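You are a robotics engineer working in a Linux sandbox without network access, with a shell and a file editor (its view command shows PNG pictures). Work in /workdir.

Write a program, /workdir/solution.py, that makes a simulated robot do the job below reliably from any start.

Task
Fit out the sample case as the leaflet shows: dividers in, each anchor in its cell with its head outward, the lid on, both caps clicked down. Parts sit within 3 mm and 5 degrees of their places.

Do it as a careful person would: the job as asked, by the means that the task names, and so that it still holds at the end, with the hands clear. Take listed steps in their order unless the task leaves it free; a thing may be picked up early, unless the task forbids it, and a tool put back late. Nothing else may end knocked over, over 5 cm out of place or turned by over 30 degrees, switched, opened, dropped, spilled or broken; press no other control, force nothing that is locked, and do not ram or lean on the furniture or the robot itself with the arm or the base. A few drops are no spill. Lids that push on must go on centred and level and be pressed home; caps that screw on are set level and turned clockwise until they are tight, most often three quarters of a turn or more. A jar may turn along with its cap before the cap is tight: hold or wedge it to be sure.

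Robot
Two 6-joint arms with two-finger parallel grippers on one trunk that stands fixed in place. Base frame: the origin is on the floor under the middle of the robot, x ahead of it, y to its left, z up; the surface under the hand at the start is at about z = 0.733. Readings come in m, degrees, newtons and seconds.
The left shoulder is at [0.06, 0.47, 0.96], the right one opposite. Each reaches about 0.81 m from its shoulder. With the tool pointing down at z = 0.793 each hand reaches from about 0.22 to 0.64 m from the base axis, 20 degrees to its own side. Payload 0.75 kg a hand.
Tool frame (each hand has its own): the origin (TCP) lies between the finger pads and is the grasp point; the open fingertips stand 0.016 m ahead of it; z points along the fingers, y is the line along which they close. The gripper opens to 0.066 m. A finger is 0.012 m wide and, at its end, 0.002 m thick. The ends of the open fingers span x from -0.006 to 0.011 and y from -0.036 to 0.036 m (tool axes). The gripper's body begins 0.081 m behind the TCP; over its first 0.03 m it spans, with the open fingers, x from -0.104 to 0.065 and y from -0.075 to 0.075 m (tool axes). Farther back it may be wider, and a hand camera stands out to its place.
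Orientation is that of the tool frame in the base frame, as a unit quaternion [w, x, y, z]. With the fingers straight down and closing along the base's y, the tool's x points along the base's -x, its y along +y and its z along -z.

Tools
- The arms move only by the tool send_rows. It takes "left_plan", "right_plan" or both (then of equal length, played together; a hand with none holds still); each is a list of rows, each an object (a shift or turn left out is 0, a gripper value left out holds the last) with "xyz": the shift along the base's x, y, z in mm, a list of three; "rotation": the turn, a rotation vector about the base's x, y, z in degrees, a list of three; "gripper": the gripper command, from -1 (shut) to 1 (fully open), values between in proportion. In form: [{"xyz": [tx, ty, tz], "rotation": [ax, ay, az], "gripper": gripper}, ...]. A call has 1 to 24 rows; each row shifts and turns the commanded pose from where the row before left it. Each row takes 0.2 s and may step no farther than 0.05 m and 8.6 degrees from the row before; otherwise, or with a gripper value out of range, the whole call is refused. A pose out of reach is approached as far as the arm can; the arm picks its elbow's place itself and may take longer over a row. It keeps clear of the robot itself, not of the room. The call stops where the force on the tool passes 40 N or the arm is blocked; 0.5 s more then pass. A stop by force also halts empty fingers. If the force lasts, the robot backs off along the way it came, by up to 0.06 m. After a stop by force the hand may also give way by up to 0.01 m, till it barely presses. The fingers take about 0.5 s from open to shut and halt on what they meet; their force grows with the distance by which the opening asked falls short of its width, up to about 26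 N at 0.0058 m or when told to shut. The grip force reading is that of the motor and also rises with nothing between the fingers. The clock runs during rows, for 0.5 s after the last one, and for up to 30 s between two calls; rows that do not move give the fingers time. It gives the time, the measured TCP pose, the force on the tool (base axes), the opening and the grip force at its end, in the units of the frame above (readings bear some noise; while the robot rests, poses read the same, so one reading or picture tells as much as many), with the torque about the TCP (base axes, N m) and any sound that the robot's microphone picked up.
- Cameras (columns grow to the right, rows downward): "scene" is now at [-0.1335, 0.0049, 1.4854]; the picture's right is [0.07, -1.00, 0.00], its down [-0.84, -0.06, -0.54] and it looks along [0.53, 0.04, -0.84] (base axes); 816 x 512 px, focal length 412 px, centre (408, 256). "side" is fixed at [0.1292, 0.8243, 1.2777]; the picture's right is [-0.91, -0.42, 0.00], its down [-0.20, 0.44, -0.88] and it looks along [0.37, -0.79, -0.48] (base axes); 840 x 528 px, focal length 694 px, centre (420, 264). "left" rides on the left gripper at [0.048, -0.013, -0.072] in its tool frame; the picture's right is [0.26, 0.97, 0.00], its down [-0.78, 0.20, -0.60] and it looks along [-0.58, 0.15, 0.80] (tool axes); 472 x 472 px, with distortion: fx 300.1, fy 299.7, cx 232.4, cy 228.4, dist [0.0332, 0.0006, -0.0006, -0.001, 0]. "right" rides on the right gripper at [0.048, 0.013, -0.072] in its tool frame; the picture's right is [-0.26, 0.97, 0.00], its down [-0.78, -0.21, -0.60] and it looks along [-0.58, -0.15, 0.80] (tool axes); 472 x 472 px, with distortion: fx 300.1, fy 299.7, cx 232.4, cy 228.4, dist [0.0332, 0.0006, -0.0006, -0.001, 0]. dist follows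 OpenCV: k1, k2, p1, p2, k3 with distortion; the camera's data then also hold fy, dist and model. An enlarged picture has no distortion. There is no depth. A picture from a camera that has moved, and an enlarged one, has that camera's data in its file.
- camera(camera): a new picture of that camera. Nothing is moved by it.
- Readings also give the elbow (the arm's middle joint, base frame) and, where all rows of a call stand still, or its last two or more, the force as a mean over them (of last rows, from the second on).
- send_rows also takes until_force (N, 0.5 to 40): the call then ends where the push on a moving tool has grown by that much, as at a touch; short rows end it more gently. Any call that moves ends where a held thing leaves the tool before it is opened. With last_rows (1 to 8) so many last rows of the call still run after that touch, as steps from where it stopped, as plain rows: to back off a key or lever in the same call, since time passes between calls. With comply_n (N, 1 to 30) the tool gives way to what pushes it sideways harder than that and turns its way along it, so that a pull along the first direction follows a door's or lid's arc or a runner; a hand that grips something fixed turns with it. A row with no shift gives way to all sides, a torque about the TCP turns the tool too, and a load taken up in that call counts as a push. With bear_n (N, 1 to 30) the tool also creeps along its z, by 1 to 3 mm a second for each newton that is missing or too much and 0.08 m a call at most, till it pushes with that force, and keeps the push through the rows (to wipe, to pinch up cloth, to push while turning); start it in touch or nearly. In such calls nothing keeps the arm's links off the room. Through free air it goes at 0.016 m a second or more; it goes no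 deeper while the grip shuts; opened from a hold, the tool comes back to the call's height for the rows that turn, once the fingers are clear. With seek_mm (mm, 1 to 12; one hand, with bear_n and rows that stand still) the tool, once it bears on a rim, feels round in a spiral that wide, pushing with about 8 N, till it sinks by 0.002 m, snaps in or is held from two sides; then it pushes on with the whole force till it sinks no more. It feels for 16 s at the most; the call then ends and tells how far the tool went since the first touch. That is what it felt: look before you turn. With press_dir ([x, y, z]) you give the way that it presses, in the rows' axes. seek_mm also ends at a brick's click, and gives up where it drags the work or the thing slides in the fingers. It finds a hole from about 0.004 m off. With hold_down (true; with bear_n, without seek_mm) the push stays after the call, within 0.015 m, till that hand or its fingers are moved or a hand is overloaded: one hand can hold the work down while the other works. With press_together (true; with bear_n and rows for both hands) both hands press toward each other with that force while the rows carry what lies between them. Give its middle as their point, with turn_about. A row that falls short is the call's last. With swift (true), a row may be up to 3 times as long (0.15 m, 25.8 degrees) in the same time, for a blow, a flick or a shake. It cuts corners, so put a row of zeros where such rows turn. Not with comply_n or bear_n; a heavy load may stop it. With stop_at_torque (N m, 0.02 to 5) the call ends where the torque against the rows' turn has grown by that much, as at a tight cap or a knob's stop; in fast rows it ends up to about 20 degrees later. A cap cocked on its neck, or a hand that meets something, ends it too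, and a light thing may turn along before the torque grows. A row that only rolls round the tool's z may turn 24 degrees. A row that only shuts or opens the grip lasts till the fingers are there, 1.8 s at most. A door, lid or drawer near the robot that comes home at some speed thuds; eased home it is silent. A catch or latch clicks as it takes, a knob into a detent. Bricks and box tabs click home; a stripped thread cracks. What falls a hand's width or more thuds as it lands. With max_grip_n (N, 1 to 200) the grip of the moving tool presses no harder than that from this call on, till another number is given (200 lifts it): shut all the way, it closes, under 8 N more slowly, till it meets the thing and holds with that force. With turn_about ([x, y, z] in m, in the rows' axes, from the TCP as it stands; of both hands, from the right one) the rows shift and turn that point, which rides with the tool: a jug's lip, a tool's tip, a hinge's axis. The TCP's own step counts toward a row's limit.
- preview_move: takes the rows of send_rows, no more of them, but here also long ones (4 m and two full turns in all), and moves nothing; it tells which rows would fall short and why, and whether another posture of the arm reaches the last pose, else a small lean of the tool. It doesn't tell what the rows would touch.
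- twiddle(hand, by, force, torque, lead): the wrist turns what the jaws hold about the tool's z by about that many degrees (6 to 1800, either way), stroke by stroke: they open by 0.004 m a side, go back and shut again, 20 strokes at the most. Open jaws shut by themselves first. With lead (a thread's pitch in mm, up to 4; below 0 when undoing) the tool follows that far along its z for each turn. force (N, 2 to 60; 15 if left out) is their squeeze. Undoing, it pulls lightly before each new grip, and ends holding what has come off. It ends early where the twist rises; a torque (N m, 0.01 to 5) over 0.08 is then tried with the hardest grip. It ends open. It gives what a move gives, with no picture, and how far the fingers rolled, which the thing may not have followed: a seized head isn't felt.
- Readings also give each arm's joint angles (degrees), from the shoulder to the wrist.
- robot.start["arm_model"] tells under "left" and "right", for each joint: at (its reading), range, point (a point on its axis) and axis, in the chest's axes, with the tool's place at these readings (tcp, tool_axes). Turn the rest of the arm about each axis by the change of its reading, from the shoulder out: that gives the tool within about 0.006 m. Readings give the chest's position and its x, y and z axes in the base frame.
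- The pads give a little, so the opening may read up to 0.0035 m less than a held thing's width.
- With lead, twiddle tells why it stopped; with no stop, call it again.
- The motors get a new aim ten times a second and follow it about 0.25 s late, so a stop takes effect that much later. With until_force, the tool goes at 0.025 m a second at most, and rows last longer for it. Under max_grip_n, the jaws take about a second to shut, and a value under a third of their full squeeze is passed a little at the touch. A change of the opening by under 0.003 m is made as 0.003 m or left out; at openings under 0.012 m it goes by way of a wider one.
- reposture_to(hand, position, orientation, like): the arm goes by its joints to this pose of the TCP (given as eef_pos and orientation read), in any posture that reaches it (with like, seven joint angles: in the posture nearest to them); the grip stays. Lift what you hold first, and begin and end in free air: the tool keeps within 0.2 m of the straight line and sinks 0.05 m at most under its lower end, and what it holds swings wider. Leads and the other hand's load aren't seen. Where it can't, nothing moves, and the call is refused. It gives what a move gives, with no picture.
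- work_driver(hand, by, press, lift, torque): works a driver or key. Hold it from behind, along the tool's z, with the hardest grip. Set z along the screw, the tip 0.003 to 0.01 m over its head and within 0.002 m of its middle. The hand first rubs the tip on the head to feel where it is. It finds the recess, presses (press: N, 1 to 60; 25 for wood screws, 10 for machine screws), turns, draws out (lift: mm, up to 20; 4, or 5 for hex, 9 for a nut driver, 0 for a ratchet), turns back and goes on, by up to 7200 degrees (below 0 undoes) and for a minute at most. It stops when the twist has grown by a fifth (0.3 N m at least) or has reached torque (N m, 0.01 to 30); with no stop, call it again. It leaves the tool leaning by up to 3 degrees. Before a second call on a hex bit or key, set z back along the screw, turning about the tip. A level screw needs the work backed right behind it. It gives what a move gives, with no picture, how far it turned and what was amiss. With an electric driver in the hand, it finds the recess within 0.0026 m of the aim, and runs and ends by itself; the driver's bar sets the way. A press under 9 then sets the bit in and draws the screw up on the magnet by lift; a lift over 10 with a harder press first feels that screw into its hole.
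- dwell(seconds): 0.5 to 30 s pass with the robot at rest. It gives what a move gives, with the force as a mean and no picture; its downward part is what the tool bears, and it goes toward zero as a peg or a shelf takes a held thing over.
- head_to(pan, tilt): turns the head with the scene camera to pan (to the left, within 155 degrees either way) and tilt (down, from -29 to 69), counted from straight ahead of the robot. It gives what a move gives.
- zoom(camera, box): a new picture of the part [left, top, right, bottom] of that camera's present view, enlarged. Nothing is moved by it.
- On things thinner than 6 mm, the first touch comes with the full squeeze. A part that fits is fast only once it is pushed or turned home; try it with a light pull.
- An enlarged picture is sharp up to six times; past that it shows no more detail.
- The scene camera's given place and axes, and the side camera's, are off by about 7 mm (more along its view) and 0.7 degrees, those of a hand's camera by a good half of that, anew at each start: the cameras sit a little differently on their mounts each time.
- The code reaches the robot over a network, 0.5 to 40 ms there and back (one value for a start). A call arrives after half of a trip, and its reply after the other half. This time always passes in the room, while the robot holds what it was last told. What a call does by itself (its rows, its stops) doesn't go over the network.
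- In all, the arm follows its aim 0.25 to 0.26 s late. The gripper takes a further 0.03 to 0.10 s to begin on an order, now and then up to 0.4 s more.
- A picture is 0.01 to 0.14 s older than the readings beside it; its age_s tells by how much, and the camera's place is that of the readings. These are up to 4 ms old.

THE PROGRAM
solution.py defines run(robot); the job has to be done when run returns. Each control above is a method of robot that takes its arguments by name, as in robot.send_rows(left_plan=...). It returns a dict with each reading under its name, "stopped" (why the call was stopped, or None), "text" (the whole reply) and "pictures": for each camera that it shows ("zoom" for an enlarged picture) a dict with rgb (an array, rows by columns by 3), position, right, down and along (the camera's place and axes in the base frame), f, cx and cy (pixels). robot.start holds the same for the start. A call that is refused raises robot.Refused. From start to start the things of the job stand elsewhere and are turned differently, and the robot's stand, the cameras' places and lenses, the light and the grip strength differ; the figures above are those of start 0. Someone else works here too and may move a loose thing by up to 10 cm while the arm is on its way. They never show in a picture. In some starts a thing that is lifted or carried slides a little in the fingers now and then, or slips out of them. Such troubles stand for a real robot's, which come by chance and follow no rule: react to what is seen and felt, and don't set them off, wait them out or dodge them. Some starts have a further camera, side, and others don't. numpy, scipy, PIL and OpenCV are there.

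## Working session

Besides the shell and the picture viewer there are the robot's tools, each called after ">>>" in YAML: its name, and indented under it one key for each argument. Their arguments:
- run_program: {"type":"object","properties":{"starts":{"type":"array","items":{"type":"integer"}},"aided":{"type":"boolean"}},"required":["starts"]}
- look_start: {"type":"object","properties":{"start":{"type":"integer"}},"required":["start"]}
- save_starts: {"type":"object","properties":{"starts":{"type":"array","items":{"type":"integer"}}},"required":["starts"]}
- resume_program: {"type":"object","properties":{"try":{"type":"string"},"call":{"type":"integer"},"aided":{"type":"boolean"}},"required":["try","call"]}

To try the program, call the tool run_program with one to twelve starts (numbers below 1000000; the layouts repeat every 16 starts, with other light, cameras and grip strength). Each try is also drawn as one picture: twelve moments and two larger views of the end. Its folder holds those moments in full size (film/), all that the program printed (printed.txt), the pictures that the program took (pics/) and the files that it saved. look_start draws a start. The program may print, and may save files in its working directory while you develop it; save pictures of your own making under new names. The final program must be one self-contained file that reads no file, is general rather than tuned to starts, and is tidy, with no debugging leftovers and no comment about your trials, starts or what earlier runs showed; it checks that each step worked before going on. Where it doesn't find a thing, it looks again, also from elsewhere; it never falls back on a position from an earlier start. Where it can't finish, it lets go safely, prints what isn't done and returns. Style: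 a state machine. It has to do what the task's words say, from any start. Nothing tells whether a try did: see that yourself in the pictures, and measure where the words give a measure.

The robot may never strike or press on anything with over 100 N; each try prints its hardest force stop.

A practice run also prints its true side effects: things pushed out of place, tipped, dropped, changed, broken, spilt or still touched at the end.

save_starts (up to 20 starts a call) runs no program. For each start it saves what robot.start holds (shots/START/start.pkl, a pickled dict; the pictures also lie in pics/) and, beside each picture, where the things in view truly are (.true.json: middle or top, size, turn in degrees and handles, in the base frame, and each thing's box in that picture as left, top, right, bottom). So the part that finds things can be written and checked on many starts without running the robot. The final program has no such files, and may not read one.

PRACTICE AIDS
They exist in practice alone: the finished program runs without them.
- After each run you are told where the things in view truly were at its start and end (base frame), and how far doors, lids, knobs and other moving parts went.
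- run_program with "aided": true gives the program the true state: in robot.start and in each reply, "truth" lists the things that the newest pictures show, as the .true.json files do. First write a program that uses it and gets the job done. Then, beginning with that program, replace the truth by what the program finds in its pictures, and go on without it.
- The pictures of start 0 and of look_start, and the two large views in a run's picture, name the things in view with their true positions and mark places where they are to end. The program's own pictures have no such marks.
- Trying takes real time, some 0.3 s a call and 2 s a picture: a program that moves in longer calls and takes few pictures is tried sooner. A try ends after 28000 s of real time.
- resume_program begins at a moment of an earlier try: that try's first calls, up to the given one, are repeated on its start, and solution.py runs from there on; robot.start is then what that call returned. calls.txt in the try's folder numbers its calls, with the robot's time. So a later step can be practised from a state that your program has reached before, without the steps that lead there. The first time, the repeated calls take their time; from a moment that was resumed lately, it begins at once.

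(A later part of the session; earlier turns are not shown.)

```bash
cd /workdir && cat src/88_work.py
```

```text
# ------------------------------------------------------------------------------------------- handling

FINGERTIPS = np.array([[5.4, -10, FINGERTIP], [5.4, 10, FINGERTIP]])
ROLLING_RATIO = 1.7  # the way of a fingertip on an anchor's sleeve for each mm that the anchor rolls


class Worker:
    """Carries out plans, and looks before and after each step."""

    def __init__(self, bench, planner):
        self.bench, self.planner, self.arms = bench, planner, bench.arms

    def park(self, arm):
        if norm(difference(arm.park_pose(), arm.hand.pose)[:3]) > 70:
            arm.go(*self.planner.route(arm, arm.park_pose()), gap=None if arm.held else FULL_GAP, pace=32)

    def travel(self, arm, goal, gap=None, land=True):
        """Takes a hand through free air to a pose, or only to above it, with the other arm out of the way."""
        for other in self.arms:
            if other is not arm:
                self.park(other)
        goal = arm.within_reach(goal)
        up, *across = self.planner.route(arm, goal)
        arm.go(up)
        arm.go(*across, *[goal] * land, gap=gap)

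    def inspect(self):
        arm, pose = self.planner.viewpoint()
        self.travel(arm, pose, FULL_GAP)
        self.bench.inspect(closely=True)

    def line_up(self, arm, part, goal, points, tolerance):
        """Looks and moves by turns until points of the hand's frame are where goal() wants them."""
        for attempt in range(7):
            self.bench.look(arm, part)
            if arm.is_at(goal(), points(), np.array(tolerance) * (1 + attempt / 8)):
                return
            if arm.chain.strain(goal()) > 1.5:
                raise Setback(f"the {arm.side} arm can't take the pose for the {part.name}")
            arm.settle(goal(), points(), np.array(tolerance) * 0.8)
        raise Setback(f"the {arm.side} hand does not come to rest at the {part.name}")

    def close_in(self, plan, height, tolerance):
        """Lines an empty hand up at a height over its grasp."""
        self.line_up(plan.arm, plan.part, lambda: backed(plan.part.hand_at(plan.grasp), height),
                     lambda: FINGERTIPS, tolerance)

    def approach(self, plan):
        self.travel(plan.arm, backed(plan.part.hand_at(plan.grasp), 32), plan.grasp.gap)
        self.close_in(plan, 24, (2.5, 12))

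    def grip(self, plan):
        arm, part = plan.arm, plan.part
        with self.planner.trying(plan):
            self.approach(plan)
            arm.settle(part.hand_at(plan.grasp), FINGERTIPS, (1.0, 0.8))
            self.close_in(plan, 0, (1.3, 1.0))
            if plan.final and not part.suits(arm.hand.pose):
                raise Setback(f"the {part.name} has rolled on")
            arm.set_gap(0)
            if not arm.feels(plan.grasp.width):
                raise Setback(f"the {arm.side} hand has not got hold of the {part.name}")

    def carry(self, plan, height):
        """Takes a part, unless the hand has it already, and brings it to a height over its target."""
        if not plan.arm.held:
            self.grip(plan)
            plan.arm.hold(plan)
            plan.arm.rise(25)
        plan.arm.plan = plan
        self.travel(plan.arm, self.aim(plan, height), land=False)
        if not plan.arm.feels(plan.grasp.width):
            raise Setback(f"the {plan.part.name} has slipped out of the {plan.arm.side} hand")
        self.bench.look(plan.arm, plan.part)
        plan.arm.go(plan.arm.within_reach(self.aim(plan, height)), pace=16)

    def aim(self, plan, height):
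        """The pose of the hand in which the part that it holds is at a height over its target."""
        target = self.bench.case.world() @ plan.target if plan.final else plan.target
        return raised(plan.part.hand_for(target, plan.arm.hand.pose, plan.final), height)

    def hover(self, plan, height, tolerance):
        arm, part = plan.arm, plan.part
        self.line_up(arm, part, lambda: self.aim(plan, height),
                     lambda: apply(inverse(arm.hand.pose) @ part.world(), part.ends()), tolerance)

    def miss(self, plan):
        """How far the ends of a held part are from their places in its seat."""
        ends = plan.part.ends()
        return apply(plan.part.world(), ends) - apply(self.bench.case.world() @ plan.target, ends)

    def sink(self, plan, *heights):
        """Lowers the held part gently, and tells how far its higher end is then over its seat.

        A lid or cap that catches holds the hand back. A divider may swing in the fingers instead, which takes a look.
        """
        plan.arm.go(*[self.aim(plan, height) for height in heights], pace=2.5, free=False)
        if isinstance(plan.part, Divider) or self.miss(plan)[:, 2].mean() > heights[-1] + 1.2:
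            self.bench.look(plan.arm, plan.part)
        return self.miss(plan)[:, 2].max()

    def thread(self, plan):
        """Lowers the held part into its grooves or onto its pins. Where it catches, it is lifted and tried again."""
        arm, entry, drop = plan.arm, plan.part.entry, plan.part.drop
        for _ in range(8):
            self.hover(plan, entry + 4, (1.3, 2.5))
            height = self.sink(plan, entry + 2, entry - 5 - drop / 5)
            if entry - 4 <= height < entry - 0.9:
                height = self.sink(plan, entry + drop / 2 - 10)
            if height < entry - 4:
                if height > drop + 1.5 and self.sink(plan, drop - 1) > drop + 1.5:
                    arm.press(5, arm.hand.pose)
                    self.bench.look(arm, plan.part)
                if self.miss(plan)[:, 2].max() < 6.5:
                    return
            arm.go(raised(arm.hand.pose, 7), pace=4, free=False)
        raise Setback(f"the {plan.part.name} does not go in")

    def let_go(self, plan, gap):
        """Opens the hand, takes the part to lie at its target, and rises."""
        arm, part = plan.arm, plan.part
        arm.set_gap(gap)
        arm.plan, part.pose, part.parent = None, plan.target, self.bench.case if plan.final else None
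        arm.rise(30)

    def set_aside(self, plan):
        self.carry(plan, 16)
        self.hover(plan, 12, (6, 10))
        plan.arm.go(self.aim(plan, -1), pace=5, free=False)
        self.let_go(plan, plan.grasp.gap)
        self.bench.look(plan.arm, plan.part)

    def seat(self, plan):
        arm, part = plan.arm, plan.part
        self.carry(plan, part.entry + 12)
        if isinstance(part, Anchor):
            self.hover(plan, part.entry + 6, (2, 12))
            if not part.suits(arm.hand.pose, LEEWAY):
                raise Setback(f"the {part.name} lies askew in the {arm.side} hand")
            self.hover(plan, part.drop * (1 + abs(plan.grasp.pose[2, 0])), (0.9, 1.2))
        else:
            self.thread(plan)
        self.let_go(plan, arm.gap + part.slack)
        self.bench.look(arm, part)

    def rake(self, plan, way):
        """Takes a divider out of its seat and sweeps it along a way just over the table. The hand keeps it."""
        arm, steps = plan.arm, [plan._replace(target=pose, final=False) for pose in way]
        self.carry(plan, plan.part.entry + 12)
        self.travel(arm, self.aim(steps[0], 28))
        self.hover(steps[0], 24, (4, 4))
        for step in steps:
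            arm.go(self.aim(step, 0), pace=4)
            self.bench.look(arm, plan.part)
        arm.go(self.aim(steps[-2], 0), pace=4)
        arm.rise(40)

    @contextlib.contextmanager
    def touching(self, plan, offset):
        """Poises the fingertips over an anchor, shifted by offset(), and afterwards lifts them so that it stays."""
        arm, anchor = plan.arm, plan.part

        def poised():
            joints = arm.chain.solve(shift(*offset()) @ anchor.hand_at(plan.grasp))
            return arm.chain.forward(arm.dipped(joints, -6))[0]

        self.approach(plan)
        self.line_up(arm, anchor, poised, lambda: FINGERTIPS, (1.2, 1.2))
        yield
        arm.ease_off()
        arm.rise(20)
        self.bench.look(arm, anchor)

    def roll_to_centre(self, plan):
        """Rolls an anchor to the middle of its cell with the fingertips."""
        def way():
            return -self.bench.case.world()[:3, 1] * plan.part.off_centre()[1]

        with self.touching(plan, lambda: -way() * (ROLLING_RATIO - 1) / 2):
            for depth in (9.5, 2.5, 2.5):
                plan.arm.stroke(depth, way() * ROLLING_RATIO + unit(way()))
                self.bench.look(plan.arm, plan.part)
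                if norm(way()) < 1.6:
                    break

    def push_outward(self, plan):
        """Pushes an anchor along its cell by the washer, bit by bit, and harder while it does not yield."""
        arm, anchor = plan.arm, plan.part
        outward, length = unit(anchor.world()[:3, 0] * [1, 1, 0]), 3.5
        with self.touching(plan, lambda: -outward * 4):
            for count in range(9):
                before = anchor.off_centre()[0]
                arm.stroke(1 if count else 8, outward * length)
                self.bench.look(arm, anchor)
                if anchor.off_centre()[0] > -1:
                    break
                if count > 1 and anchor.off_centre()[0] < before + 0.3:
                    length += 0.7
            arm.stroke(1, -outward * (length - 0.5))

    def click_down(self, plan):
        """Presses on a cap with the shut fingertips, harder each time, until it clicks or an anchor is jolted."""
        arm, cap, clicks = plan.arm, plan.part, plan.arm.link.clicks
        self.approach(plan)
        self.close_in(plan, 6, (1.2, 2))
        places = [anchor.off_centre() for anchor in self.bench.anchors]
        for force in (22, 29):
            arm.press(force, raised(cap.hand_at(plan.grasp), 1.3))
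            if arm.link.clicks > clicks:
                break
            self.bench.inspect()
            if any(norm(anchor.off_centre() - place) > 2.5 for anchor, place in zip(self.bench.anchors, places)):
                break
        arm.rise(30)
        self.bench.look(arm, cap)

    def slide_case(self, plan):
        arm, case = plan.arm, plan.part
        self.grip(plan)
        hold, lag = inverse(case.world()) @ arm.hand.pose, np.zeros(6)
        for pose in plan.target[1:] + plan.target[-1:]:
            aim, before = moved(pose, lag), arm.hand.pose
            arm.go(aim @ hold, pace=6, free=False)
            case.pose = flat(arm.hand.pose @ inverse(before) @ case.pose)
            self.bench.follow(case, self.bench.close_up(case.corners(35)))
            lag = difference(aim, case.pose)
            if np.abs(lag / spread(25, 25, 1, 1, 1, 8)).max() > 1:
                break
        arm.go(arm.hand.pose, free=False)
        arm.set_gap(plan.grasp.gap)
        arm.rise(45)
        self.bench.look(arm, case)

    def withdraw(self, arm):
        """Frees a hand after a setback and lifts it. It keeps what it holds, unless that is in its seat already."""
        plan = arm.plan
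        if plan and not arm.feels(plan.grasp.width):
            plan.part.place(plan.part.world())
            plan.part.found, arm.plan = False, None
        elif plan and plan.final and np.all(np.abs(self.miss(plan)) < [4, 4, 6]):
            self.let_go(plan, arm.gap + plan.part.slack)
        if not arm.held and arm.pinches():
            arm.set_gap(arm.gap + 5)
        if arm.hand.pose[2, 3] < 90:
            try:
                arm.rise(35)
            except Setback:
                arm.rise(35, straight=True)
            arm.drive.gain = FIRST_GAIN

    def put_down(self, arm):
        """Lays what a hand still holds on a free spot of the table, or else on what is right under it."""
        part = arm.held
        plan = next(self.planner.plans(part, self.planner.free_places(part, []), False), None)
        if plan:
            with contextlib.suppress(Setback):
                self.travel(arm, self.aim(plan, 16))
        with contextlib.suppress(Setback):
            for height in np.linspace(part.corners()[:, 2].min(), 0, 8):
                arm.settle(raised(arm.hand.pose, height - part.corners()[:, 2].min()), FINGERTIPS, (4, 2))
        self.let_go(arm.plan._replace(target=part.world(), final=False), arm.gap + 10)
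```

```bash
cd /workdir && cat src/90_job.py
```

```text
# ------------------------------------------------------------------------------------------------ job

TRIES = 8  # for each step with each part
TOLERANCE = 3.0  # how far a part may end from its place
CENTRED = 2.0  # how far an anchor may lie from the middle of its cell without being rolled back

# Poses for the left hand, mirrored for the right one: x, y, z, the camera's side and the lean in degrees.
CALIBRATION_VIEWS = [(480, 380, 150, 90, 20), (380, 200, 140, 180, 10), (400, 120, 140, -120, 10)]
SEARCH_VIEWS = [(330, 400, 150, 0, 0), (330, 240, 150, 0, 0), (330, 70, 150, 0, 0), (480, 150, 170, 100, 20),
                (520, 380, 190, 180, 15), (450, 330, 190, -90, 10)]


def hand_poses(arm, views):
    return [shift(x, arm.sign * y, z) @ downward(arm.sign * yaw * DEG, lean * DEG) for x, y, z, yaw, lean in views]


class Stuck(Exception):
    """A step has been tried too often."""


class Job:
    """The state machine. Each state is a method that does its step and gives the next state, or None at the end."""

    def __init__(self, robot):
        self.link = Link(robot)
        self.arms = [Arm(self.link, side) for side in ("left", "right")]
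        self.bench = Bench(self.link, self.arms)
        self.planner = Planner(self.bench)
        self.worker = Worker(self.bench, self.planner)
        self.part, self.tries, self.clicked = self.bench.case, collections.Counter(), set()
        self.checked = {}  # the anchors' offsets, as last seen without the lid

    def run(self):
        state = self.get_ready
        while state:
            try:
                state = state()
            except Setback as setback:
                print(f"Setback: {setback}.")
                state = self.recover
            except Stuck as stuck:
                print(f"Giving up: {stuck}.")
                state = self.give_up

    def attempt(self, step, limit=TRIES):
        self.tries[step, self.part] += 1
        if self.tries[step, self.part] > limit:
            raise Stuck(f"could not {step} the {self.part.name}")

    @contextlib.contextmanager
    def listening(self):
        """Notes whether the cap at hand clicks home meanwhile, and stays there."""
        clicks = self.link.clicks
        try:
            yield
        finally:
            if isinstance(self.part, Cap) and self.link.clicks > clicks:
                self.clicked.add(self.part)

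    def held(self):
        return [arm.held for arm in self.arms if arm.held]

    def undone(self):
        return [part for part in self.bench.kit
                if not (part in self.clicked if isinstance(part, Cap) else part.seated())]

    def to_do(self):
        """What can still be done, in order. Once a cap has clicked, the lid stays on; a cap that balks comes last."""
        return sorted((part for part in self.undone() if isinstance(part, Cap) or not self.clicked),
                      key=lambda part: self.tries["click down", part] // 2)

    def offsets(self):
        """How far the anchors lie from their places. What shows through the lid counts only if they clearly moved."""
        seen = {anchor: anchor.off_centre() for anchor in self.bench.anchors if anchor.seated()}
        shifts = sorted(norm(seen[anchor] - self.checked.get(anchor, 0)) for anchor in seen)
        return self.checked if self.bench.lid.in_case() and sum(shifts[-2:]) < 4.2 else seen

    def strays(self, limit):
        """The anchors that lie farther than that from their places. With each try, less is asked of one."""
        def worth_a_try(along, across, tries):
            asked = np.clip(CENTRED + tries / 5, limit, TOLERANCE)
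            return tries < TRIES and max(-along, abs(across)) > 1.5 and np.hypot(along, across) > asked

        return [anchor for anchor, offset in self.offsets().items()
                if worth_a_try(*offset, self.tries["centre", anchor])]

    def get_ready(self):
        for arm in self.arms:
            arm.go(arm.park_pose(), gap=FULL_GAP)
        return self.survey

    def survey(self):
        for arm in self.arms:
            self.worker.park(arm)
        self.bench.survey()
        if not all(arm.calibrated for arm in self.arms):
            return self.calibrate
        unseen = [part for part in (self.bench.case, *self.bench.kit) if not part.known() and not isinstance(part, Cap)]
        if unseen and not (self.bench.case.found and self.tries["find", unseen[0]]):
            self.part = unseen[0]
            return self.search
        return self.place_case

    def calibrate(self):
        """Shows each hand's camera the table from a few poses, which tells how the arm truly moves."""
        self.attempt("show the hands' cameras", 4)
        for arm in (arm for arm in self.arms if not arm.calibrated):
            views = []
            for pose in hand_poses(arm, CALIBRATION_VIEWS[::-1]):
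                self.worker.travel(arm, pose, 30)
                views.append(arm.view())
            arm.find_camera(views)
            for pose in hand_poses(arm, CALIBRATION_VIEWS + SEARCH_VIEWS[3:]):
                self.worker.travel(arm, pose)
                with contextlib.suppress(Setback):
                    self.bench.look(arm)
                arm.calibrated = len(arm.calibration.sightings) >= len(CALIBRATION_VIEWS)
                if arm.calibrated:
                    break
            else:
                raise Setback(f"the {arm.side} camera does not see what it should")
        return self.survey

    def search(self):
        """Looks for a part with the hands' cameras, into the corners that the head's camera can't see.

        After a search in vain, a little less of the part has to show.
        """
        self.attempt("find", 4)
        if self.part.parent is self.bench.case and self.bench.case.found:
            self.worker.inspect()
        for arm in self.planner.free_arms():
            for pose in hand_poses(arm, SEARCH_VIEWS):
                if not self.part.known():
                    self.worker.travel(arm, pose, FULL_GAP)
                    self.bench.search(arm)
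        if self.part.known():
            return self.place_case
        self.part.proof -= 0.07
        return self.survey

    def place_case(self):
        """Slides the case to where both arms reach all of it, after clearing its way."""
        if self.tries["slide", self.bench.case] >= TRIES or all(anchor.seated() for anchor in self.bench.anchors):
            return self.choose
        way, in_the_way = self.planner.case_way()
        if len(way) == 1:
            return self.choose
        in_the_way = list(dict.fromkeys(self.held() + in_the_way))
        self.part = in_the_way[0] if in_the_way else self.bench.case
        if in_the_way:
            self.attempt("set aside")
            self.worker.set_aside(self.planner.aside_plan(self.part, way))
            return self.place_case if len(in_the_way) > 1 else self.survey
        self.attempt("slide")
        self.worker.slide_case(self.planner.case_plan(way))
        return self.survey

    def choose(self):
        """Picks the next step of the leaflet, or what has to be put away for it."""
        if not self.to_do():
            return self.finish
        self.part, lid = self.to_do()[0], self.bench.lid
        if lid.in_case() and not self.clicked and self.strays(TOLERANCE) and self.tries["put away", lid] < 2:
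            self.part = self.strays(TOLERANCE)[0]
        covers = [part for part in (*self.bench.caps, lid) if part.in_case() and not isinstance(self.part, Cap)]
        spare = [part for part in self.held() + covers if part.known() and part is not self.part]
        if spare:
            self.part = spare[0]
            return self.put_away
        if not self.part.known():
            return self.search
        if isinstance(self.part, (Anchor, Lid)) and not self.held() and not lid.in_case():
            for part in filter(self.planner.beyond_reach, self.to_do()):
                if self.tries["rake in", part] < 4 and self.planner.rake_plan(part):
                    self.part = part
                    return self.rake_in
        if isinstance(self.part, Anchor) and not self.bench.label_seen:
            raise Setback("the case's label is not in sight")
        if self.part is lid and not lid.in_case() and not self.held():
            return self.check_anchors
        return self.click if self.part.seated() else self.fit_part

    def put_away(self):
        self.attempt("put away", 4)
        self.worker.set_aside(self.planner.aside_plan(self.part, [self.bench.case.pose]))
        return self.choose

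    def rake_in(self):
        """Sweeps a part that no hand reaches nearer with a long divider, which is then the next thing to seat."""
        self.attempt("rake in")
        self.worker.rake(*self.planner.rake_plan(self.part))
        self.part.found = False
        return self.survey

    def fit_part(self):
        """Puts a part into its seat, or else to a spot from which that can be done."""
        plan = self.planner.seat_plan(self.part)
        if plan and (plan.arm.plan or plan).final:
            self.attempt("seat")
            with self.listening():
                self.worker.seat(plan)
        else:
            self.attempt("set aside")
            self.worker.set_aside(self.planner.aside_plan(self.part, [self.bench.case.pose]))
        if self.part is self.bench.lid and self.part.seated():
            self.worker.inspect()
        return self.choose

    def check_anchors(self):
        """Looks at everything that the lid will cover."""
        self.worker.inspect()
        if self.undone()[0] is not self.bench.lid:
            return self.survey
        self.checked = self.offsets()
        return self.centre_anchors if self.strays(CENTRED) else self.fit_part

    def centre_anchors(self):
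        """Mends the greater part of each stray's offset; where rolling has not helped, pushing gets its turn."""
        for anchor in self.strays(CENTRED):
            self.part, (along, across) = anchor, anchor.off_centre()
            self.attempt("centre")
            if -along > (abs(across) if self.tries["centre", anchor] % 2 else 1.2):
                self.worker.push_outward(self.planner.touch_plan(anchor, anchor.touches(anchor.washer - 6, 8)))
            else:
                self.worker.roll_to_centre(self.planner.touch_plan(anchor, anchor.touches(anchor.waist, 3.5)))
        return self.choose

    def click(self):
        self.attempt("click down", 4)
        with self.listening():
            self.worker.click_down(self.planner.touch_plan(self.part, self.part.touches()))
        if self.part not in self.clicked:
            self.worker.inspect()
        return self.choose

    def finish(self):
        self.worker.inspect()
        for arm in self.arms:
            self.worker.park(arm)
        return self.report

    def recover(self):
        self.attempt("get past the setbacks with", 2 * TRIES)
        for arm in self.arms:
            self.worker.withdraw(arm)
        return self.survey

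    def give_up(self):
        for arm in self.arms:
            with contextlib.suppress(Setback):
                self.worker.withdraw(arm)
                if arm.held:
                    self.worker.put_down(arm)
                self.worker.park(arm)
        return self.report

    def report(self):
        faults = [part.name for part in self.undone()]
        faults += [f"{anchor.name} (off its place)" for anchor, offset in self.offsets().items()
                   if norm(offset) > TOLERANCE]
        print(f"Not done: {', '.join(faults)}." if faults else "The case is fitted out and closed.")


def run(robot):
    Job(robot).run()
```

```bash
cd /workdir && cat src/60_arm.py
```

```text
# ----------------------------------------------------------------------------------------------- arms

PINCH = shift(5.4, 0, FINGERTIP)  # the point between the fingertips, in the tool's frame
MAX_CORRECTION = spread(2.5, 2.5, 2.5, 0.8, 0.8, 0.8)  # how far a hand may be from where its calibration puts it
FIRST_GAIN = 0.9  # the share of a miss that is made up for while the commanded pose is known only roughly


class Setback(Exception):
    """A step has not worked out."""


class Link:
    """The robot's controls, its latest readings, and how many caps it has heard click home and not pop off."""

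    def __init__(self, robot):
        self.robot, self.readings, self.clicks = robot, robot.start, 0

    def act(self, control, **arguments):
        try:
            self.readings = getattr(self.robot, control)(**arguments)
        except self.robot.Refused as refusal:
            raise Setback(f"{control} was refused: {refusal}") from refusal
        heard = str(self.readings.get("heard"))
        self.clicks += heard.count("snap") + heard.count("click") - heard.count("pop")
        return self.readings

    def picture(self, camera, part=None):
        """A picture without distortion of a camera's whole view, or of a part of it."""
        height, width = self.robot.start["pictures"][camera]["rgb"].shape[:2]
        return self.robot.zoom(camera=camera, box=part or [0, 0, width, height])["pictures"]["zoom"]


class Drive:
    """Takes an arm's joints to given angles in spite of their sag and friction."""

    FRICTION = np.array([0.23, 0.71, 0.41, 0.07, 0.06, 0.30]) * DEG
    STIFFNESS = np.array([43, 265, 227, 10, 37, 10]) * 1000  # N mm per radian

    def __init__(self, link, side):
        self.link, self.side, self.chain = link, side, Chain(link.robot.start, side)
        self.command, self.gain = self.command_for(self.joints()), FIRST_GAIN

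    def reading(self, name):
        return np.array(self.link.readings[f"{self.side}_{name}"])

    def pose(self):
        return pose_of(self.reading("eef_pos") * 1000,
                       Rotation.from_quat(np.roll(self.reading("orientation"), -1)).as_matrix())

    def joints(self):
        return self.chain.refine(self.pose(), self.reading("joint angles")[JOINTS] * DEG)

    def command_for(self, joints, heading=0.0):
        """The pose to ask for so that the joints, coming along with the given signs, stop at these angles."""
        pose, rates = self.chain.forward(joints)
        hand = WRIST_BEHIND * np.cross(rates[3:].T, pose[:3, 2])[:, 2] / 300
        wrist = rates[2] / 300 - hand
        sag = [0, 0.833 * wrist[1] - 0.342 * wrist[2] + 0.103 * hand[1] - 0.175,
               0.601 * wrist[2] + 0.442 * hand[2] + 0.06, 0.74 * hand[3], 0, 0]
        return self.chain.forward(joints + np.array(sag) * DEG + heading * self.FRICTION)[0]

    def rows_to(self, command):
        step, self.command = difference(command, self.command), command
        count = int(max(norm(step[:3]) / 48, norm(step[3:]) / (8.4 * DEG))) + 1
        return [{"xyz": (step[:3] / count).tolist(), "rotation": (step[3:] / count / DEG).tolist()}
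                for _ in range(count)]

    def rows_along(self, path):
        reached, heading, rows = self.joints(), np.zeros(6), []
        for joints in path:
            moving = np.abs(joints - reached) > 0.03 * DEG
            heading, reached = np.where(moving, np.sign(joints - reached), heading), np.where(moving, joints, reached)
            rows += self.rows_to(self.command_for(joints, heading))
        return rows

    def send(self, rows, **options):
        """Plays the rows. Where they end early, the commanded pose is known only roughly afterwards."""
        for first in range(0, len(rows), 24):
            reply = self.link.act("send_rows", **{f"{self.side}_plan": rows[first:first + 24]}, **options)
            reason = reply["stopped"] or ("out of reach" if "out of reach" in reply["text"] else None)
            if reason:
                self.command, self.gain = self.pose(), FIRST_GAIN
                raise Setback(f"the {self.side} arm stopped: {reason}")

    def trim(self, wanted):
        """Learns from the miss at the end of a move through free air."""
        miss = difference(self.pose(), self.chain.forward(wanted)[0])
        limit = spread(16, 16, 16, 3, 3, 3) * self.gain ** 2
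        self.command = moved(self.command, np.clip(miss * self.gain, -limit, limit))
        self.gain = max(0.25, self.gain * 0.7)


class Arm:
    """An arm with its hand and camera, steered in the table's frame."""

    def __init__(self, link, side):
        self.link, self.side, self.sign = link, side, 1 if side == "left" else -1
        self.drive = Drive(link, side)
        self.calibration, self.correction = Calibration(self.drive.chain), np.zeros(6)
        self.hand, self.forearm = Body("hand", palm_shape()), Body("forearm", forearm_shape())
        self.fingers = [Body("finger", finger_shape(k, UNKNOWN, 1.0), parent=self.hand) for k in (-1, 1)]
        self.bodies = [self.hand, self.forearm] + self.fingers
        picture = link.picture(side)
        self.camera = Camera(side, picture, inverse(self.drive.pose()) @ given_pose(picture), self.hand)
        self.plan, self.grip, self.calibrated = None, Frame(PINCH, self.hand), False
        self.update()

    @property
    def chain(self):
        return self.calibration.chain

    @property
    def gap(self):
        return float(self.drive.reading("finger_gap")) * 1000

    @property
    def held(self):
        return self.plan.part if self.plan else None

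    def feels(self, width):
        """Whether the shut fingers have stopped on something that wide."""
        return max(0.8, width - 4.5) < self.gap < width + 2

    def pinches(self):
        return self.gap > 0.8 and self.drive.reading("finger_force") > 5

    def update(self):
        self.hand.pose = moved(self.chain.forward(self.drive.joints())[0], self.correction)
        for k, finger in zip((-1, 1), self.fingers):
            finger.pose = shift(y=k * self.gap / 2)
        wrist = wrist_of(self.hand.pose)
        back = unit(self.drive.reading("elbow") * 1000 - USUAL_TABLE_HEIGHT * UP - wrist)
        self.forearm.pose = shift(*wrist) @ turn(z=bearing(back)) @ turn(y=-np.arcsin(back[2]))

    def seen_at(self, covariance):
        """Takes over the hand's pose as just fitted, as far as the joints' readings allow.

        With a covariance, in the hand's axes, the pose is trusted enough to learn from it.
        """
        joints, axes = self.drive.joints(), block_diag(self.hand.pose[:3, :3], self.hand.pose[:3, :3])
        if covariance is not None:
            self.calibration.learn(joints, self.hand.pose, axes @ covariance @ axes.T)
        miss, grip = difference(self.hand.pose, self.chain.forward(joints)[0]), self.grip.world()
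        self.correction = miss / max(1, np.abs(miss / MAX_CORRECTION).max())
        self.update()
        self.grip.place(grip, self.hand)

    def view(self, points=None):
        """The whole view of the hand's camera, or a close-up of some points."""
        part = None if points is None else self.camera.box_around(points)
        return View(self.camera, self.link.picture(self.side, part))

    def as_read(self, pose):
        """Where in the base frame the robot takes a hand to be that is truly at a pose."""
        return self.drive.chain.forward(self.chain.solve(pose))[0]

    def within_reach(self, pose):
        """The pose, drawn toward the shoulder if the arm would have to stretch out for it."""
        inward = unit((self.chain.shoulder - wrist_of(pose)) * [1, 1, 0])
        return shift(*inward * max(0, self.chain.stretch(pose) - 594)) @ pose

    def path(self, goals, pace, start=None):
        """Joint angles, one set for each row, on straight lines through the goals, slowing down at each."""
        path = [self.drive.joints() if start is None else self.chain.solve(start)]
        for goal in (moved(goal, -self.correction) for goal in goals):
            first, last = path[-1], self.chain.solve(goal)
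            origin = self.chain.forward(first)[0]
            way = difference(goal, origin)
            count = int(max(norm(way[:3]) / pace, max(norm(way[3:]), abs(last - first)[5]) / (5.5 * DEG))) + 2
            for share in (1 - np.cos(np.pi * np.arange(1, count) / count)) / 2:
                joints = first + (last - first) * share
                pose = pose_of(origin[:3, 3] + way[:3] * share, self.chain.forward(joints)[0][:3, :3])
                path.append(self.chain.solve(pose) if self.chain.stretch(pose) < 595 else joints)
            path.append(last)
        return np.clip(path[1:], -MAX_JOINT_ANGLE, MAX_JOINT_ANGLE)

    def level_stops(self, start, end, depth=2):
        """Waypoints between two poses, with which a leaning hand does not tip its load as it turns."""
        axes = self.chain.forward((self.chain.solve(start) + self.chain.solve(end)) / 2)[0][:3, :3]
        tip = np.cross(axes @ unit(start[2, :3] + end[2, :3]), UP)
        middle = self.within_reach(pose_of((start + end)[:3, 3] / 2, rotation(unit(tip) * np.arcsin(norm(tip))) @ axes))
        if not depth or norm(tip) < 0.1 or self.chain.strain(middle) > 1.5:
            return []
        return [*self.level_stops(start, middle, depth - 1), middle, *self.level_stops(middle, end, depth - 1)]

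    def go(self, *goals, gap=None, pace=28, free=True):
        """Moves the hand through the goals, by about pace mm a row. free tells that it will touch nothing."""
        path = self.path(goals, pace)
        rows = self.drive.rows_along(path) + [{}, {}]
        if gap is not None:
            rows[0]["gripper"] = 2 * gap / FULL_GAP - 1
        self.play(rows)
        if free:
            self.drive.trim(path[-1])

    def is_at(self, goal, points, tolerance):
        """Whether points of the hand's frame are within the tolerance (level, upright) of their places at the goal."""
        miss = apply(self.hand.pose, points) - apply(goal, points)
        return np.linalg.norm(miss[:, :2], axis=1).max() < tolerance[0] and np.abs(miss[:, 2]).max() < tolerance[1]

    def settle(self, goal, points, tolerance):
        """Goes to a goal nearby, with a few more tries if the readings show a miss."""
        for _ in range(4):
            self.go(goal, pace=6)
            if self.is_at(goal, points, tolerance):
                return
        if not self.is_at(goal, [PINCH[:3, 3]], np.add(tolerance, 5)):
            raise Setback(f"the {self.side} hand is held back")

    def press(self, force, touch):
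        """Goes down to a pose in which the hand just touches, presses briefly by about force N, and comes back."""
        start, path = self.drive.joints(), self.path([touch], 2.5)
        pose, rates = self.drive.chain.forward(path[-1])
        give = force * rates.T @ np.r_[-UP, np.cross(pose[:3, :3] @ PINCH[:3, 3], -UP)] / Drive.STIFFNESS
        rows = self.drive.rows_along(path)
        for share, heading in [(0.25, 1), (0.5, 1), (0.75, 1), (1, 1), (1, 1), (1, 1), (0.5, 0), (0, 0)]:
            rows += self.drive.rows_to(self.drive.command_for(path[-1] + give * share, heading * np.sign(give)))
        self.play(rows + self.drive.rows_to(self.drive.command_for(start)))

    def dipped(self, joints, depth):
        """The joint angles after the shoulder alone has lowered the hand by that much."""
        return joints - np.eye(6)[1] * depth / self.chain.forward(joints)[1][2, 1]

    def stroke(self, depth, way):
        """Dips the fingertips and sweeps them along a short level way.

        The shoulder alone dips and the wrist alone sweeps, so the other joints' friction does not spoil the way.
        """
        start = self.drive.joints()
        pose, rates = self.chain.forward(start)
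        sweep = np.r_[0, 0, 0, np.linalg.solve(rates[3:, 3:], np.cross(pose[:3, 2], way) / (WRIST_BEHIND + FINGERTIP))]
        down = self.dipped(start, depth)
        self.play(self.drive.rows_along([*np.linspace(start, down, 5), down, *np.linspace(down, down + sweep, 6)]))

    def ease_off(self):
        """Lifts the fingertips slowly off what they have stroked."""
        pressing, clear = (self.dipped(self.drive.joints(), depth) for depth in (2, -7))
        self.play(self.drive.rows_along([pressing, *np.linspace(pressing, clear, 17)]) + [{}, {}])

    def hold(self, plan):
        """From now on the part, as the fingers have centred it, moves with the hand by way of a grip that may slide."""
        part = plan.part
        self.plan, self.grip.pose = plan, PINCH
        part.pose, part.parent = inverse(part.hand_at(plan.grasp) @ PINCH) @ part.world(), self.grip

    def rise(self, height, straight=False):
        goal = self.within_reach((raised if straight or self.held else backed)(self.hand.pose, height))
        self.go(goal, pace=8, free=False)
        shortfall = goal[2, 3] - self.hand.pose[2, 3]
        if shortfall > (height - 3 if self.held else height / 2):
            raise Setback(f"the {self.side} hand does not come free")
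        if abs(shortfall) > 4:
            self.drive.gain = FIRST_GAIN

    def set_gap(self, gap):
        self.play([{"gripper": min(2 * gap / FULL_GAP - 1, 1)}, {}])

    def play(self, rows, **options):
        try:
            self.drive.send(rows, **options)
        finally:
            self.update()

    def park_pose(self):
        """Out of the way, with the camera looking across the table between the open fingers."""
        return shift(290, self.sign * 520, 300) @ downward(self.sign * 108 * DEG)

    def find_camera(self, views):
        """Measures where the camera sits on the hand, from how it sees the fingers before different backgrounds."""
        fingers = [Body("finger", finger_shape(k, BLACK), shift(y=k * self.gap / 2), self.hand) for k in (-1, 1)]
        given, results = self.camera.pose, []
        for offset in sorted(itertools.product((0, -11, 11, -22, 22), (0, -11, 11, -22, 22), (0, -14, 14)), key=norm):
            self.camera.pose = given @ shift(*offset)
            Fit(views, fingers, fingers, {self.camera: spread(8, 8, 8)}, 12)
            fit = Fit(views, fingers, fingers, {self.camera: spread(3, 3, 3, 0.17, 0.17, 0.17)}, 4)
            results.append((fit.share(), self.camera.pose))
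            if fit.share() > 0.65:
                break
        share, self.camera.pose = max(results, key=first)
        if share < 0.25:
            self.camera.pose = given
            raise Setback(f"the {self.side} camera does not see the fingers")
```

```bash
cd /workdir && cat src/20_models.py; sed -n 1,40p src/10_head.py
```

```text
# --------------------------------------------------------------------------------------------- models

TABLE, WOOD, FELT, RED, WHITE, BLACK, GOLD, SILVER, BRASS, RACK, PAPER, UNKNOWN = range(12)

CASE_X, CASE_Y, WALL = 117.5, 96.5, 8.0
FLOOR, RIM = 6.0, 36.0
PIN_X, PIN_TOP = 125.7, 49.7
CROSS_HALF, LONG_HALF, DIVIDER_HEIGHT = 91.0, 112.0, 29.0
GROOVES = (-54.0, -18.0, 18.0, 54.0)
RACK_PITCH, RACK_FLOOR, RACK_RIB = 26.0, 9.0, 9.0
LID_X, LID_Y, LID_FRAME, LID_HEIGHT, LID_PANE = 135.5, 96.5, 8.0, 4.2, 3.5
HANDLE_X, HANDLE_Y, HANDLE_TOP = 5.9, 30.0, 22.7
CAP_RADIUS, CAP_HEIGHT = 10.0, 17.7
SLEEVE_RADIUS, WASHER_RADIUS = 7.0, 12.0
FINGERTIP, FULL_GAP = 16.0, 66.0
USUAL_TABLE_HEIGHT = 733.0

# The leaflet's plan, seen from the labelled side: x to the right, y to the back.
CELL_X = {GOLD: -55.5, SILVER: 55.5}
CELL_Y = {"eye": 72.0, "hook": 36.0, "dome": 0.0, "stud": -36.0, "countersunk": -72.0}
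METAL_NAME = {GOLD: "gold", SILVER: "silver"}
WASHER_AT = {"eye": 10.4, "hook": 10.4, "dome": 27.0, "stud": 31.0, "countersunk": 47.0}


class Shape:
    """A union of convex pieces, each given as (colour, corner points)."""

    def __init__(self, pieces):
        points, planes, edges, first_plane, middles = [], [], [], [], []
        for number, (_, corners) in enumerate(pieces):
            hull = ConvexHull(corners)
            _, first, face = np.unique(hull.equations.round(4) + 0.0, axis=0, return_index=True,
                                       return_inverse=True)
            face = face.ravel() + len(planes)
            for here, corner in itertools.product(range(len(face)), range(3)):
                there = hull.neighbors[here, corner]
                if here < there and face[here] != face[there]:
                    ends = np.delete(hull.simplices[here], corner) + len(points)
                    edges.append([*ends, face[here], face[there], number])
            first_plane.append(len(planes))
            planes.extend(hull.equations[first])
            points.extend(corners)
            middles.append(np.mean(corners, axis=0))
        self.points, self.planes, self.edges = np.array(points, float), np.array(planes), np.array(edges)
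        self.first_plane, self.middles = np.array(first_plane), np.array(middles)
        self.colours = np.array([colour for colour, _ in pieces])
        self.pieces = [np.array(corners, float) for _, corners in pieces]
        self.low, self.high = self.points.min(axis=0), self.points.max(axis=0)

    def hit(self, origin, rays):
        """How far along each ray the shape is met (inf if it isn't), and the colour there."""
        depth, colour = np.full(len(rays), np.inf), np.zeros(len(rays), int)
        rays = np.where(np.abs(rays) < 1e-9, 1e-9, rays)
        a, b = (self.low - origin) / rays, (self.high - origin) / rays
        near = np.flatnonzero(np.minimum(a, b).max(axis=1) <= np.maximum(a, b).min(axis=1))
        if len(near):
            rate = (rays[near] @ self.planes[:, :3].T + 1e-12).astype(np.float32)
            reach = -(self.planes[:, :3] @ origin + self.planes[:, 3]).astype(np.float32) / rate
            enter = np.maximum.reduceat(np.where(rate < 0, reach, -np.inf), self.first_plane, axis=1)
            leave = np.minimum.reduceat(np.where(rate > 0, reach, np.inf), self.first_plane, axis=1)
            enter[(enter > leave) | (enter < 1.0)] = np.inf
            depth[near], colour[near] = enter.min(axis=1), self.colours[enter.argmin(axis=1)]
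        return depth, colour

    def distance(self, points, limit):
        """About how near the nearest of the points comes to the shape, if that is under the limit."""
        points = points[np.all((points > self.low - limit) & (points < self.high + limit), axis=1)]
        heights = points @ self.planes[:, :3].T + self.planes[:, 3]
        return np.maximum.reduceat(heights, self.first_plane, axis=1).min(initial=limit)

    def wireframe(self, spacing):
        """Points along the edges."""
        return np.vstack([np.linspace(a, b, int(norm(b - a) / spacing) + 2) for a, b in self.points[self.edges[:, :2]]])


class Body(Frame):
    """A thing with a shape, and perhaps with a pane, the shape of a part that can be seen through."""

    pane = None

    def __init__(self, name, shape, pose=None, parent=None):
        super().__init__(pose, parent)
        self.name, self.shape = name, shape


def box(xs, ys, zs):
    return np.array(list(itertools.product(xs, ys, zs)), float)


def lathe(profile, axis, sides=20):
    """A solid of revolution about x (axis 0) or z (axis 2), from (height, radius) pairs."""
    angles = np.arange(sides) * 2 * np.pi / sides
    grow = 2 / (1 + np.cos(np.pi / sides)) if sides > 6 else 1.0
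    rings = [[h, grow * r * np.cos(a), grow * r * np.sin(a)] for h, r in profile for a in angles]
    return np.roll(rings, axis, axis=1)


def plate(outline):
    return np.array([[x, y, z] for x, z in outline for y in (-1.5, 1.5)], float)


def case_shape():
    inner_x, inner_y, heights = CASE_X - WALL, CASE_Y - WALL, (FLOOR, RIM)
    pieces = [(WOOD, box((-CASE_X, CASE_X), (-CASE_Y, CASE_Y), (0, FLOOR - 0.1))),
              (FELT, box((-inner_x - 3, inner_x + 3), (-inner_y - 3, inner_y + 3), (1, FLOOR)))]
    stops = (-inner_y - 5,) + GROOVES + (inner_y + 5,)
    for s in (-1, 1):
        pieces += [(WOOD, box((-CASE_X, CASE_X), (s * (inner_y + 3), s * CASE_Y), heights)),
                   (WOOD, box((s * (inner_x + 3), s * CASE_X), (-CASE_Y, CASE_Y), heights)),
                   (WOOD, box((s * CASE_X, s * LID_X), (-12, 12), (0, RIM))),
                   (BRASS, lathe([(RIM, 4), (PIN_TOP - 1.5, 4), (PIN_TOP, 2.5)], 2) + [s * PIN_X, 0, 0])]
        pieces += [(WOOD, box((t * 1.9, t * inner_x), (s * inner_y, s * (inner_y + 3)), heights))
                   for t in (-1, 1)]
        pieces += [(WOOD, box((s * inner_x, s * (inner_x + 3)), (a + 1.9, b - 1.9), heights))
                   for a, b in zip(stops, stops[1:])]
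    return Shape(pieces)


def divider_shape(colour, half, slots, slots_up):
    """A divider along x, with the middle of its lower edge at the origin."""
    top, middle = DIVIDER_HEIGHT, DIVIDER_HEIGHT / 2
    outlines = [[(-half, middle), (-half, 1.5), (1.5 - half, 0), (half - 1.5, 0), (half, 1.5), (half, middle)]]
    stops = (-half - 1.9,) + slots + (half + 1.9,)
    for a, b in zip(stops, stops[1:]):
        a, b = a + 1.9, b - 1.9
        outlines.append([(a, middle), (a, top - 2.5), (a + 1.5, top), (b - 1.5, top), (b, top - 2.5), (b, middle)])
    return Shape([(colour, plate([(x, z if slots_up else top - z) for x, z in outline])) for outline in outlines])


def rack_shape():
    """The rack's slots run along x; the cross divider's slot lies at its -y end."""
    pieces = [(RACK, box((-75, 75), (-64, 64), (0, RACK_FLOOR)))]
    stops = [-66] + [RACK_PITCH * i for i in range(-2, 3)] + [66]
    for x, (a, b) in itertools.product((-60, 60), zip(stops, stops[1:])):
        pieces.append((RACK, box((x - 10, x + 10), (a + 2, b - 2), (RACK_FLOOR, RACK_FLOOR + RACK_RIB))))
    return Shape(pieces)


def lid_shape():
    pieces = [(BLACK, box((-HANDLE_X, HANDLE_X), (-HANDLE_Y, HANDLE_Y), (LID_PANE, HANDLE_TOP)))]
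    for s in (-1, 1):
        pieces.append((RED, box((-LID_X, LID_X), (s * (LID_Y - LID_FRAME), s * LID_Y), (0, LID_HEIGHT))))
        pieces += [(RED, box((s * (LID_X - LID_FRAME), s * LID_X), (t * 14, t * LID_Y), (0, LID_HEIGHT)))
                   for t in (-1, 1)]
    return Shape(pieces)


def cap_shape():
    return Shape([(BLACK, lathe([(0, CAP_RADIUS), (CAP_HEIGHT - 2.5, CAP_RADIUS), (CAP_HEIGHT, 7)], 2, 32))])


def anchor_shape(metal, head):
    """An anchor along x, with its middle at the origin and its head toward +x."""
    at, tail = WASHER_AT[head], -49.5 if head in ("eye", "hook") else -49.0
    solids = [lathe([(tail, SLEEVE_RADIUS), (tail + 12, 5.5)], 0),
              lathe([(tail + 12, SLEEVE_RADIUS), (at, SLEEVE_RADIUS)], 0)]
    if head == "countersunk":
        solids.append(lathe([(at - 6, SLEEVE_RADIUS), (at, WASHER_RADIUS), (at + 2, WASHER_RADIUS)], 0))
    else:
        solids += [lathe([(at, WASHER_RADIUS), (at + 2.2, WASHER_RADIUS)], 0),
                   lathe([(at + 2.2, 9.0), (at + 10, 9.0)], 0, 12)]
    if head == "stud":
        solids.append(lathe([(41, 4.7), (47.5, 4.7), (49, 3.5)], 0, 12))
    elif head == "dome":
        solids.append(lathe([(37, 8), (41, 8), (44, 7.4), (46.6, 5.7), (48.4, 3.1), (49, 0.8)], 0, 12))
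    elif head != "countersunk":
        solids.append(lathe([(20, 3.5), (25, 3.5)], 0, 8))
        section = lathe([(0, 3.3)], 0, 10) + [0, -10.5, 0]
        angles = np.linspace(-60, 170, 11) if head == "hook" else np.linspace(0, 360, 16)
        rings = [apply(shift(x=34.7) @ turn(z=(a + 90) * DEG), section) for a in angles]
        solids += [np.vstack(pair) for pair in zip(rings, rings[1:])]
    flat_ends = [(tail, SLEEVE_RADIUS)] + [(at + 2, WASHER_RADIUS)] * (head == "countersunk")
    mirrors = [lathe([(x - 0.05, r - 0.3), (x + 0.05, r - 0.3)], 0) for x, r in flat_ends if metal == SILVER]
    return Shape([(metal, solid) for solid in solids] + [(UNKNOWN, mirror) for mirror in mirrors])


def lying_anchor(head, roll):
    """The pose of an anchor that rests on its tail and its washer, over the spot under its middle. roll: degrees."""
    slope = (WASHER_RADIUS - SLEEVE_RADIUS) / (WASHER_AT[head] + 49)
    return shift(z=SLEEVE_RADIUS + 49 * slope) @ turn(y=-np.arctan(slope)) @ turn(x=roll * DEG)


def finger_shape(side, colour, margin=0.0):
    """A finger in the tool's axes, with the inner edge of its tip at y = 0. Its root is known only roughly."""
    def solid(sections, margin):
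        return np.vstack([box((x0 - margin, x1 + margin), (side * (y0 - margin), side * (y1 + margin)), [FINGERTIP - h])
                          for h, x0, x1, y0, y1 in sections])

    sections = [(-margin, 0.5, 10.4, 0.0, 2.0), (52, -18.3, 20.8, 5.2, 24.6), (62, -31, 26, 6.0, 31),
                (80, -31, 26, 7.5, 31)]
    if margin:
        return Shape([(colour, solid(sections, margin))])
    return Shape([(colour, solid(sections[:2], 0)), (UNKNOWN, solid([(49, *sections[1][1:]), sections[1]], 1.5))])


def palm_shape():
    return Shape([(UNKNOWN, box((-22, 22), (-78, 78), (-95, -66))),
                  (UNKNOWN, box((-38, 38), (-30, 30), (-225, -90))),
                  (UNKNOWN, box((-118, -30), (-24, 24), (-132, -86))),
                  (UNKNOWN, box((22, 66), (-24, 24), (-115, -69)))])


def forearm_shape():
    """From the wrist, at the origin, along x to the elbow."""
    return Shape([(UNKNOWN, box((-30, 320), (-40, 40), (-35, 35)))])


def platform_shape():
    """The plate on which the arms stand, in the base frame."""
    return Shape([(UNKNOWN, box((-60, 178), (-640, 640), (790, 830)))])


def leaflet_shape():
    """The board leans toward +x. Only its lower part is seen against the table."""
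    return Shape([(colour, apply(turn(y=32 * DEG), box((0, 4), (-212, 212), heights)))
                  for colour, heights in ((PAPER, (0, 110)), (UNKNOWN, (110, 304)))])


"""Fits out the anchor sample case: dividers, anchors, lid and caps.

Every part has a small solid model. Its outline is fitted to the camera pictures, which gives the poses of
the parts and of the hands in one table-level frame. The soft arms are steered by those poses.
Lengths are in mm; angles are in radians unless a name or docstring says degrees.
"""
import collections
import contextlib
import copy
import itertools

import cv2
import numpy as np
from scipy.linalg import block_diag
from scipy.optimize import linear_sum_assignment
from scipy.spatial import ConvexHull
from scipy.spatial.transform import Rotation

# ---------------------------------------------------------------------------------------------- poses

DEG = np.pi / 180
UP = np.array([0.0, 0.0, 1.0])


def pose_of(position=(0, 0, 0), axes=None):
    pose = np.eye(4)
    pose[:3, 3] = position
    if axes is not None:
        pose[:3, :3] = axes
    return pose


def shift(x=0.0, y=0.0, z=0.0):
    return pose_of((x, y, z))


def rotation(vector):
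    return cv2.Rodrigues(np.array(vector, float))[0]
```

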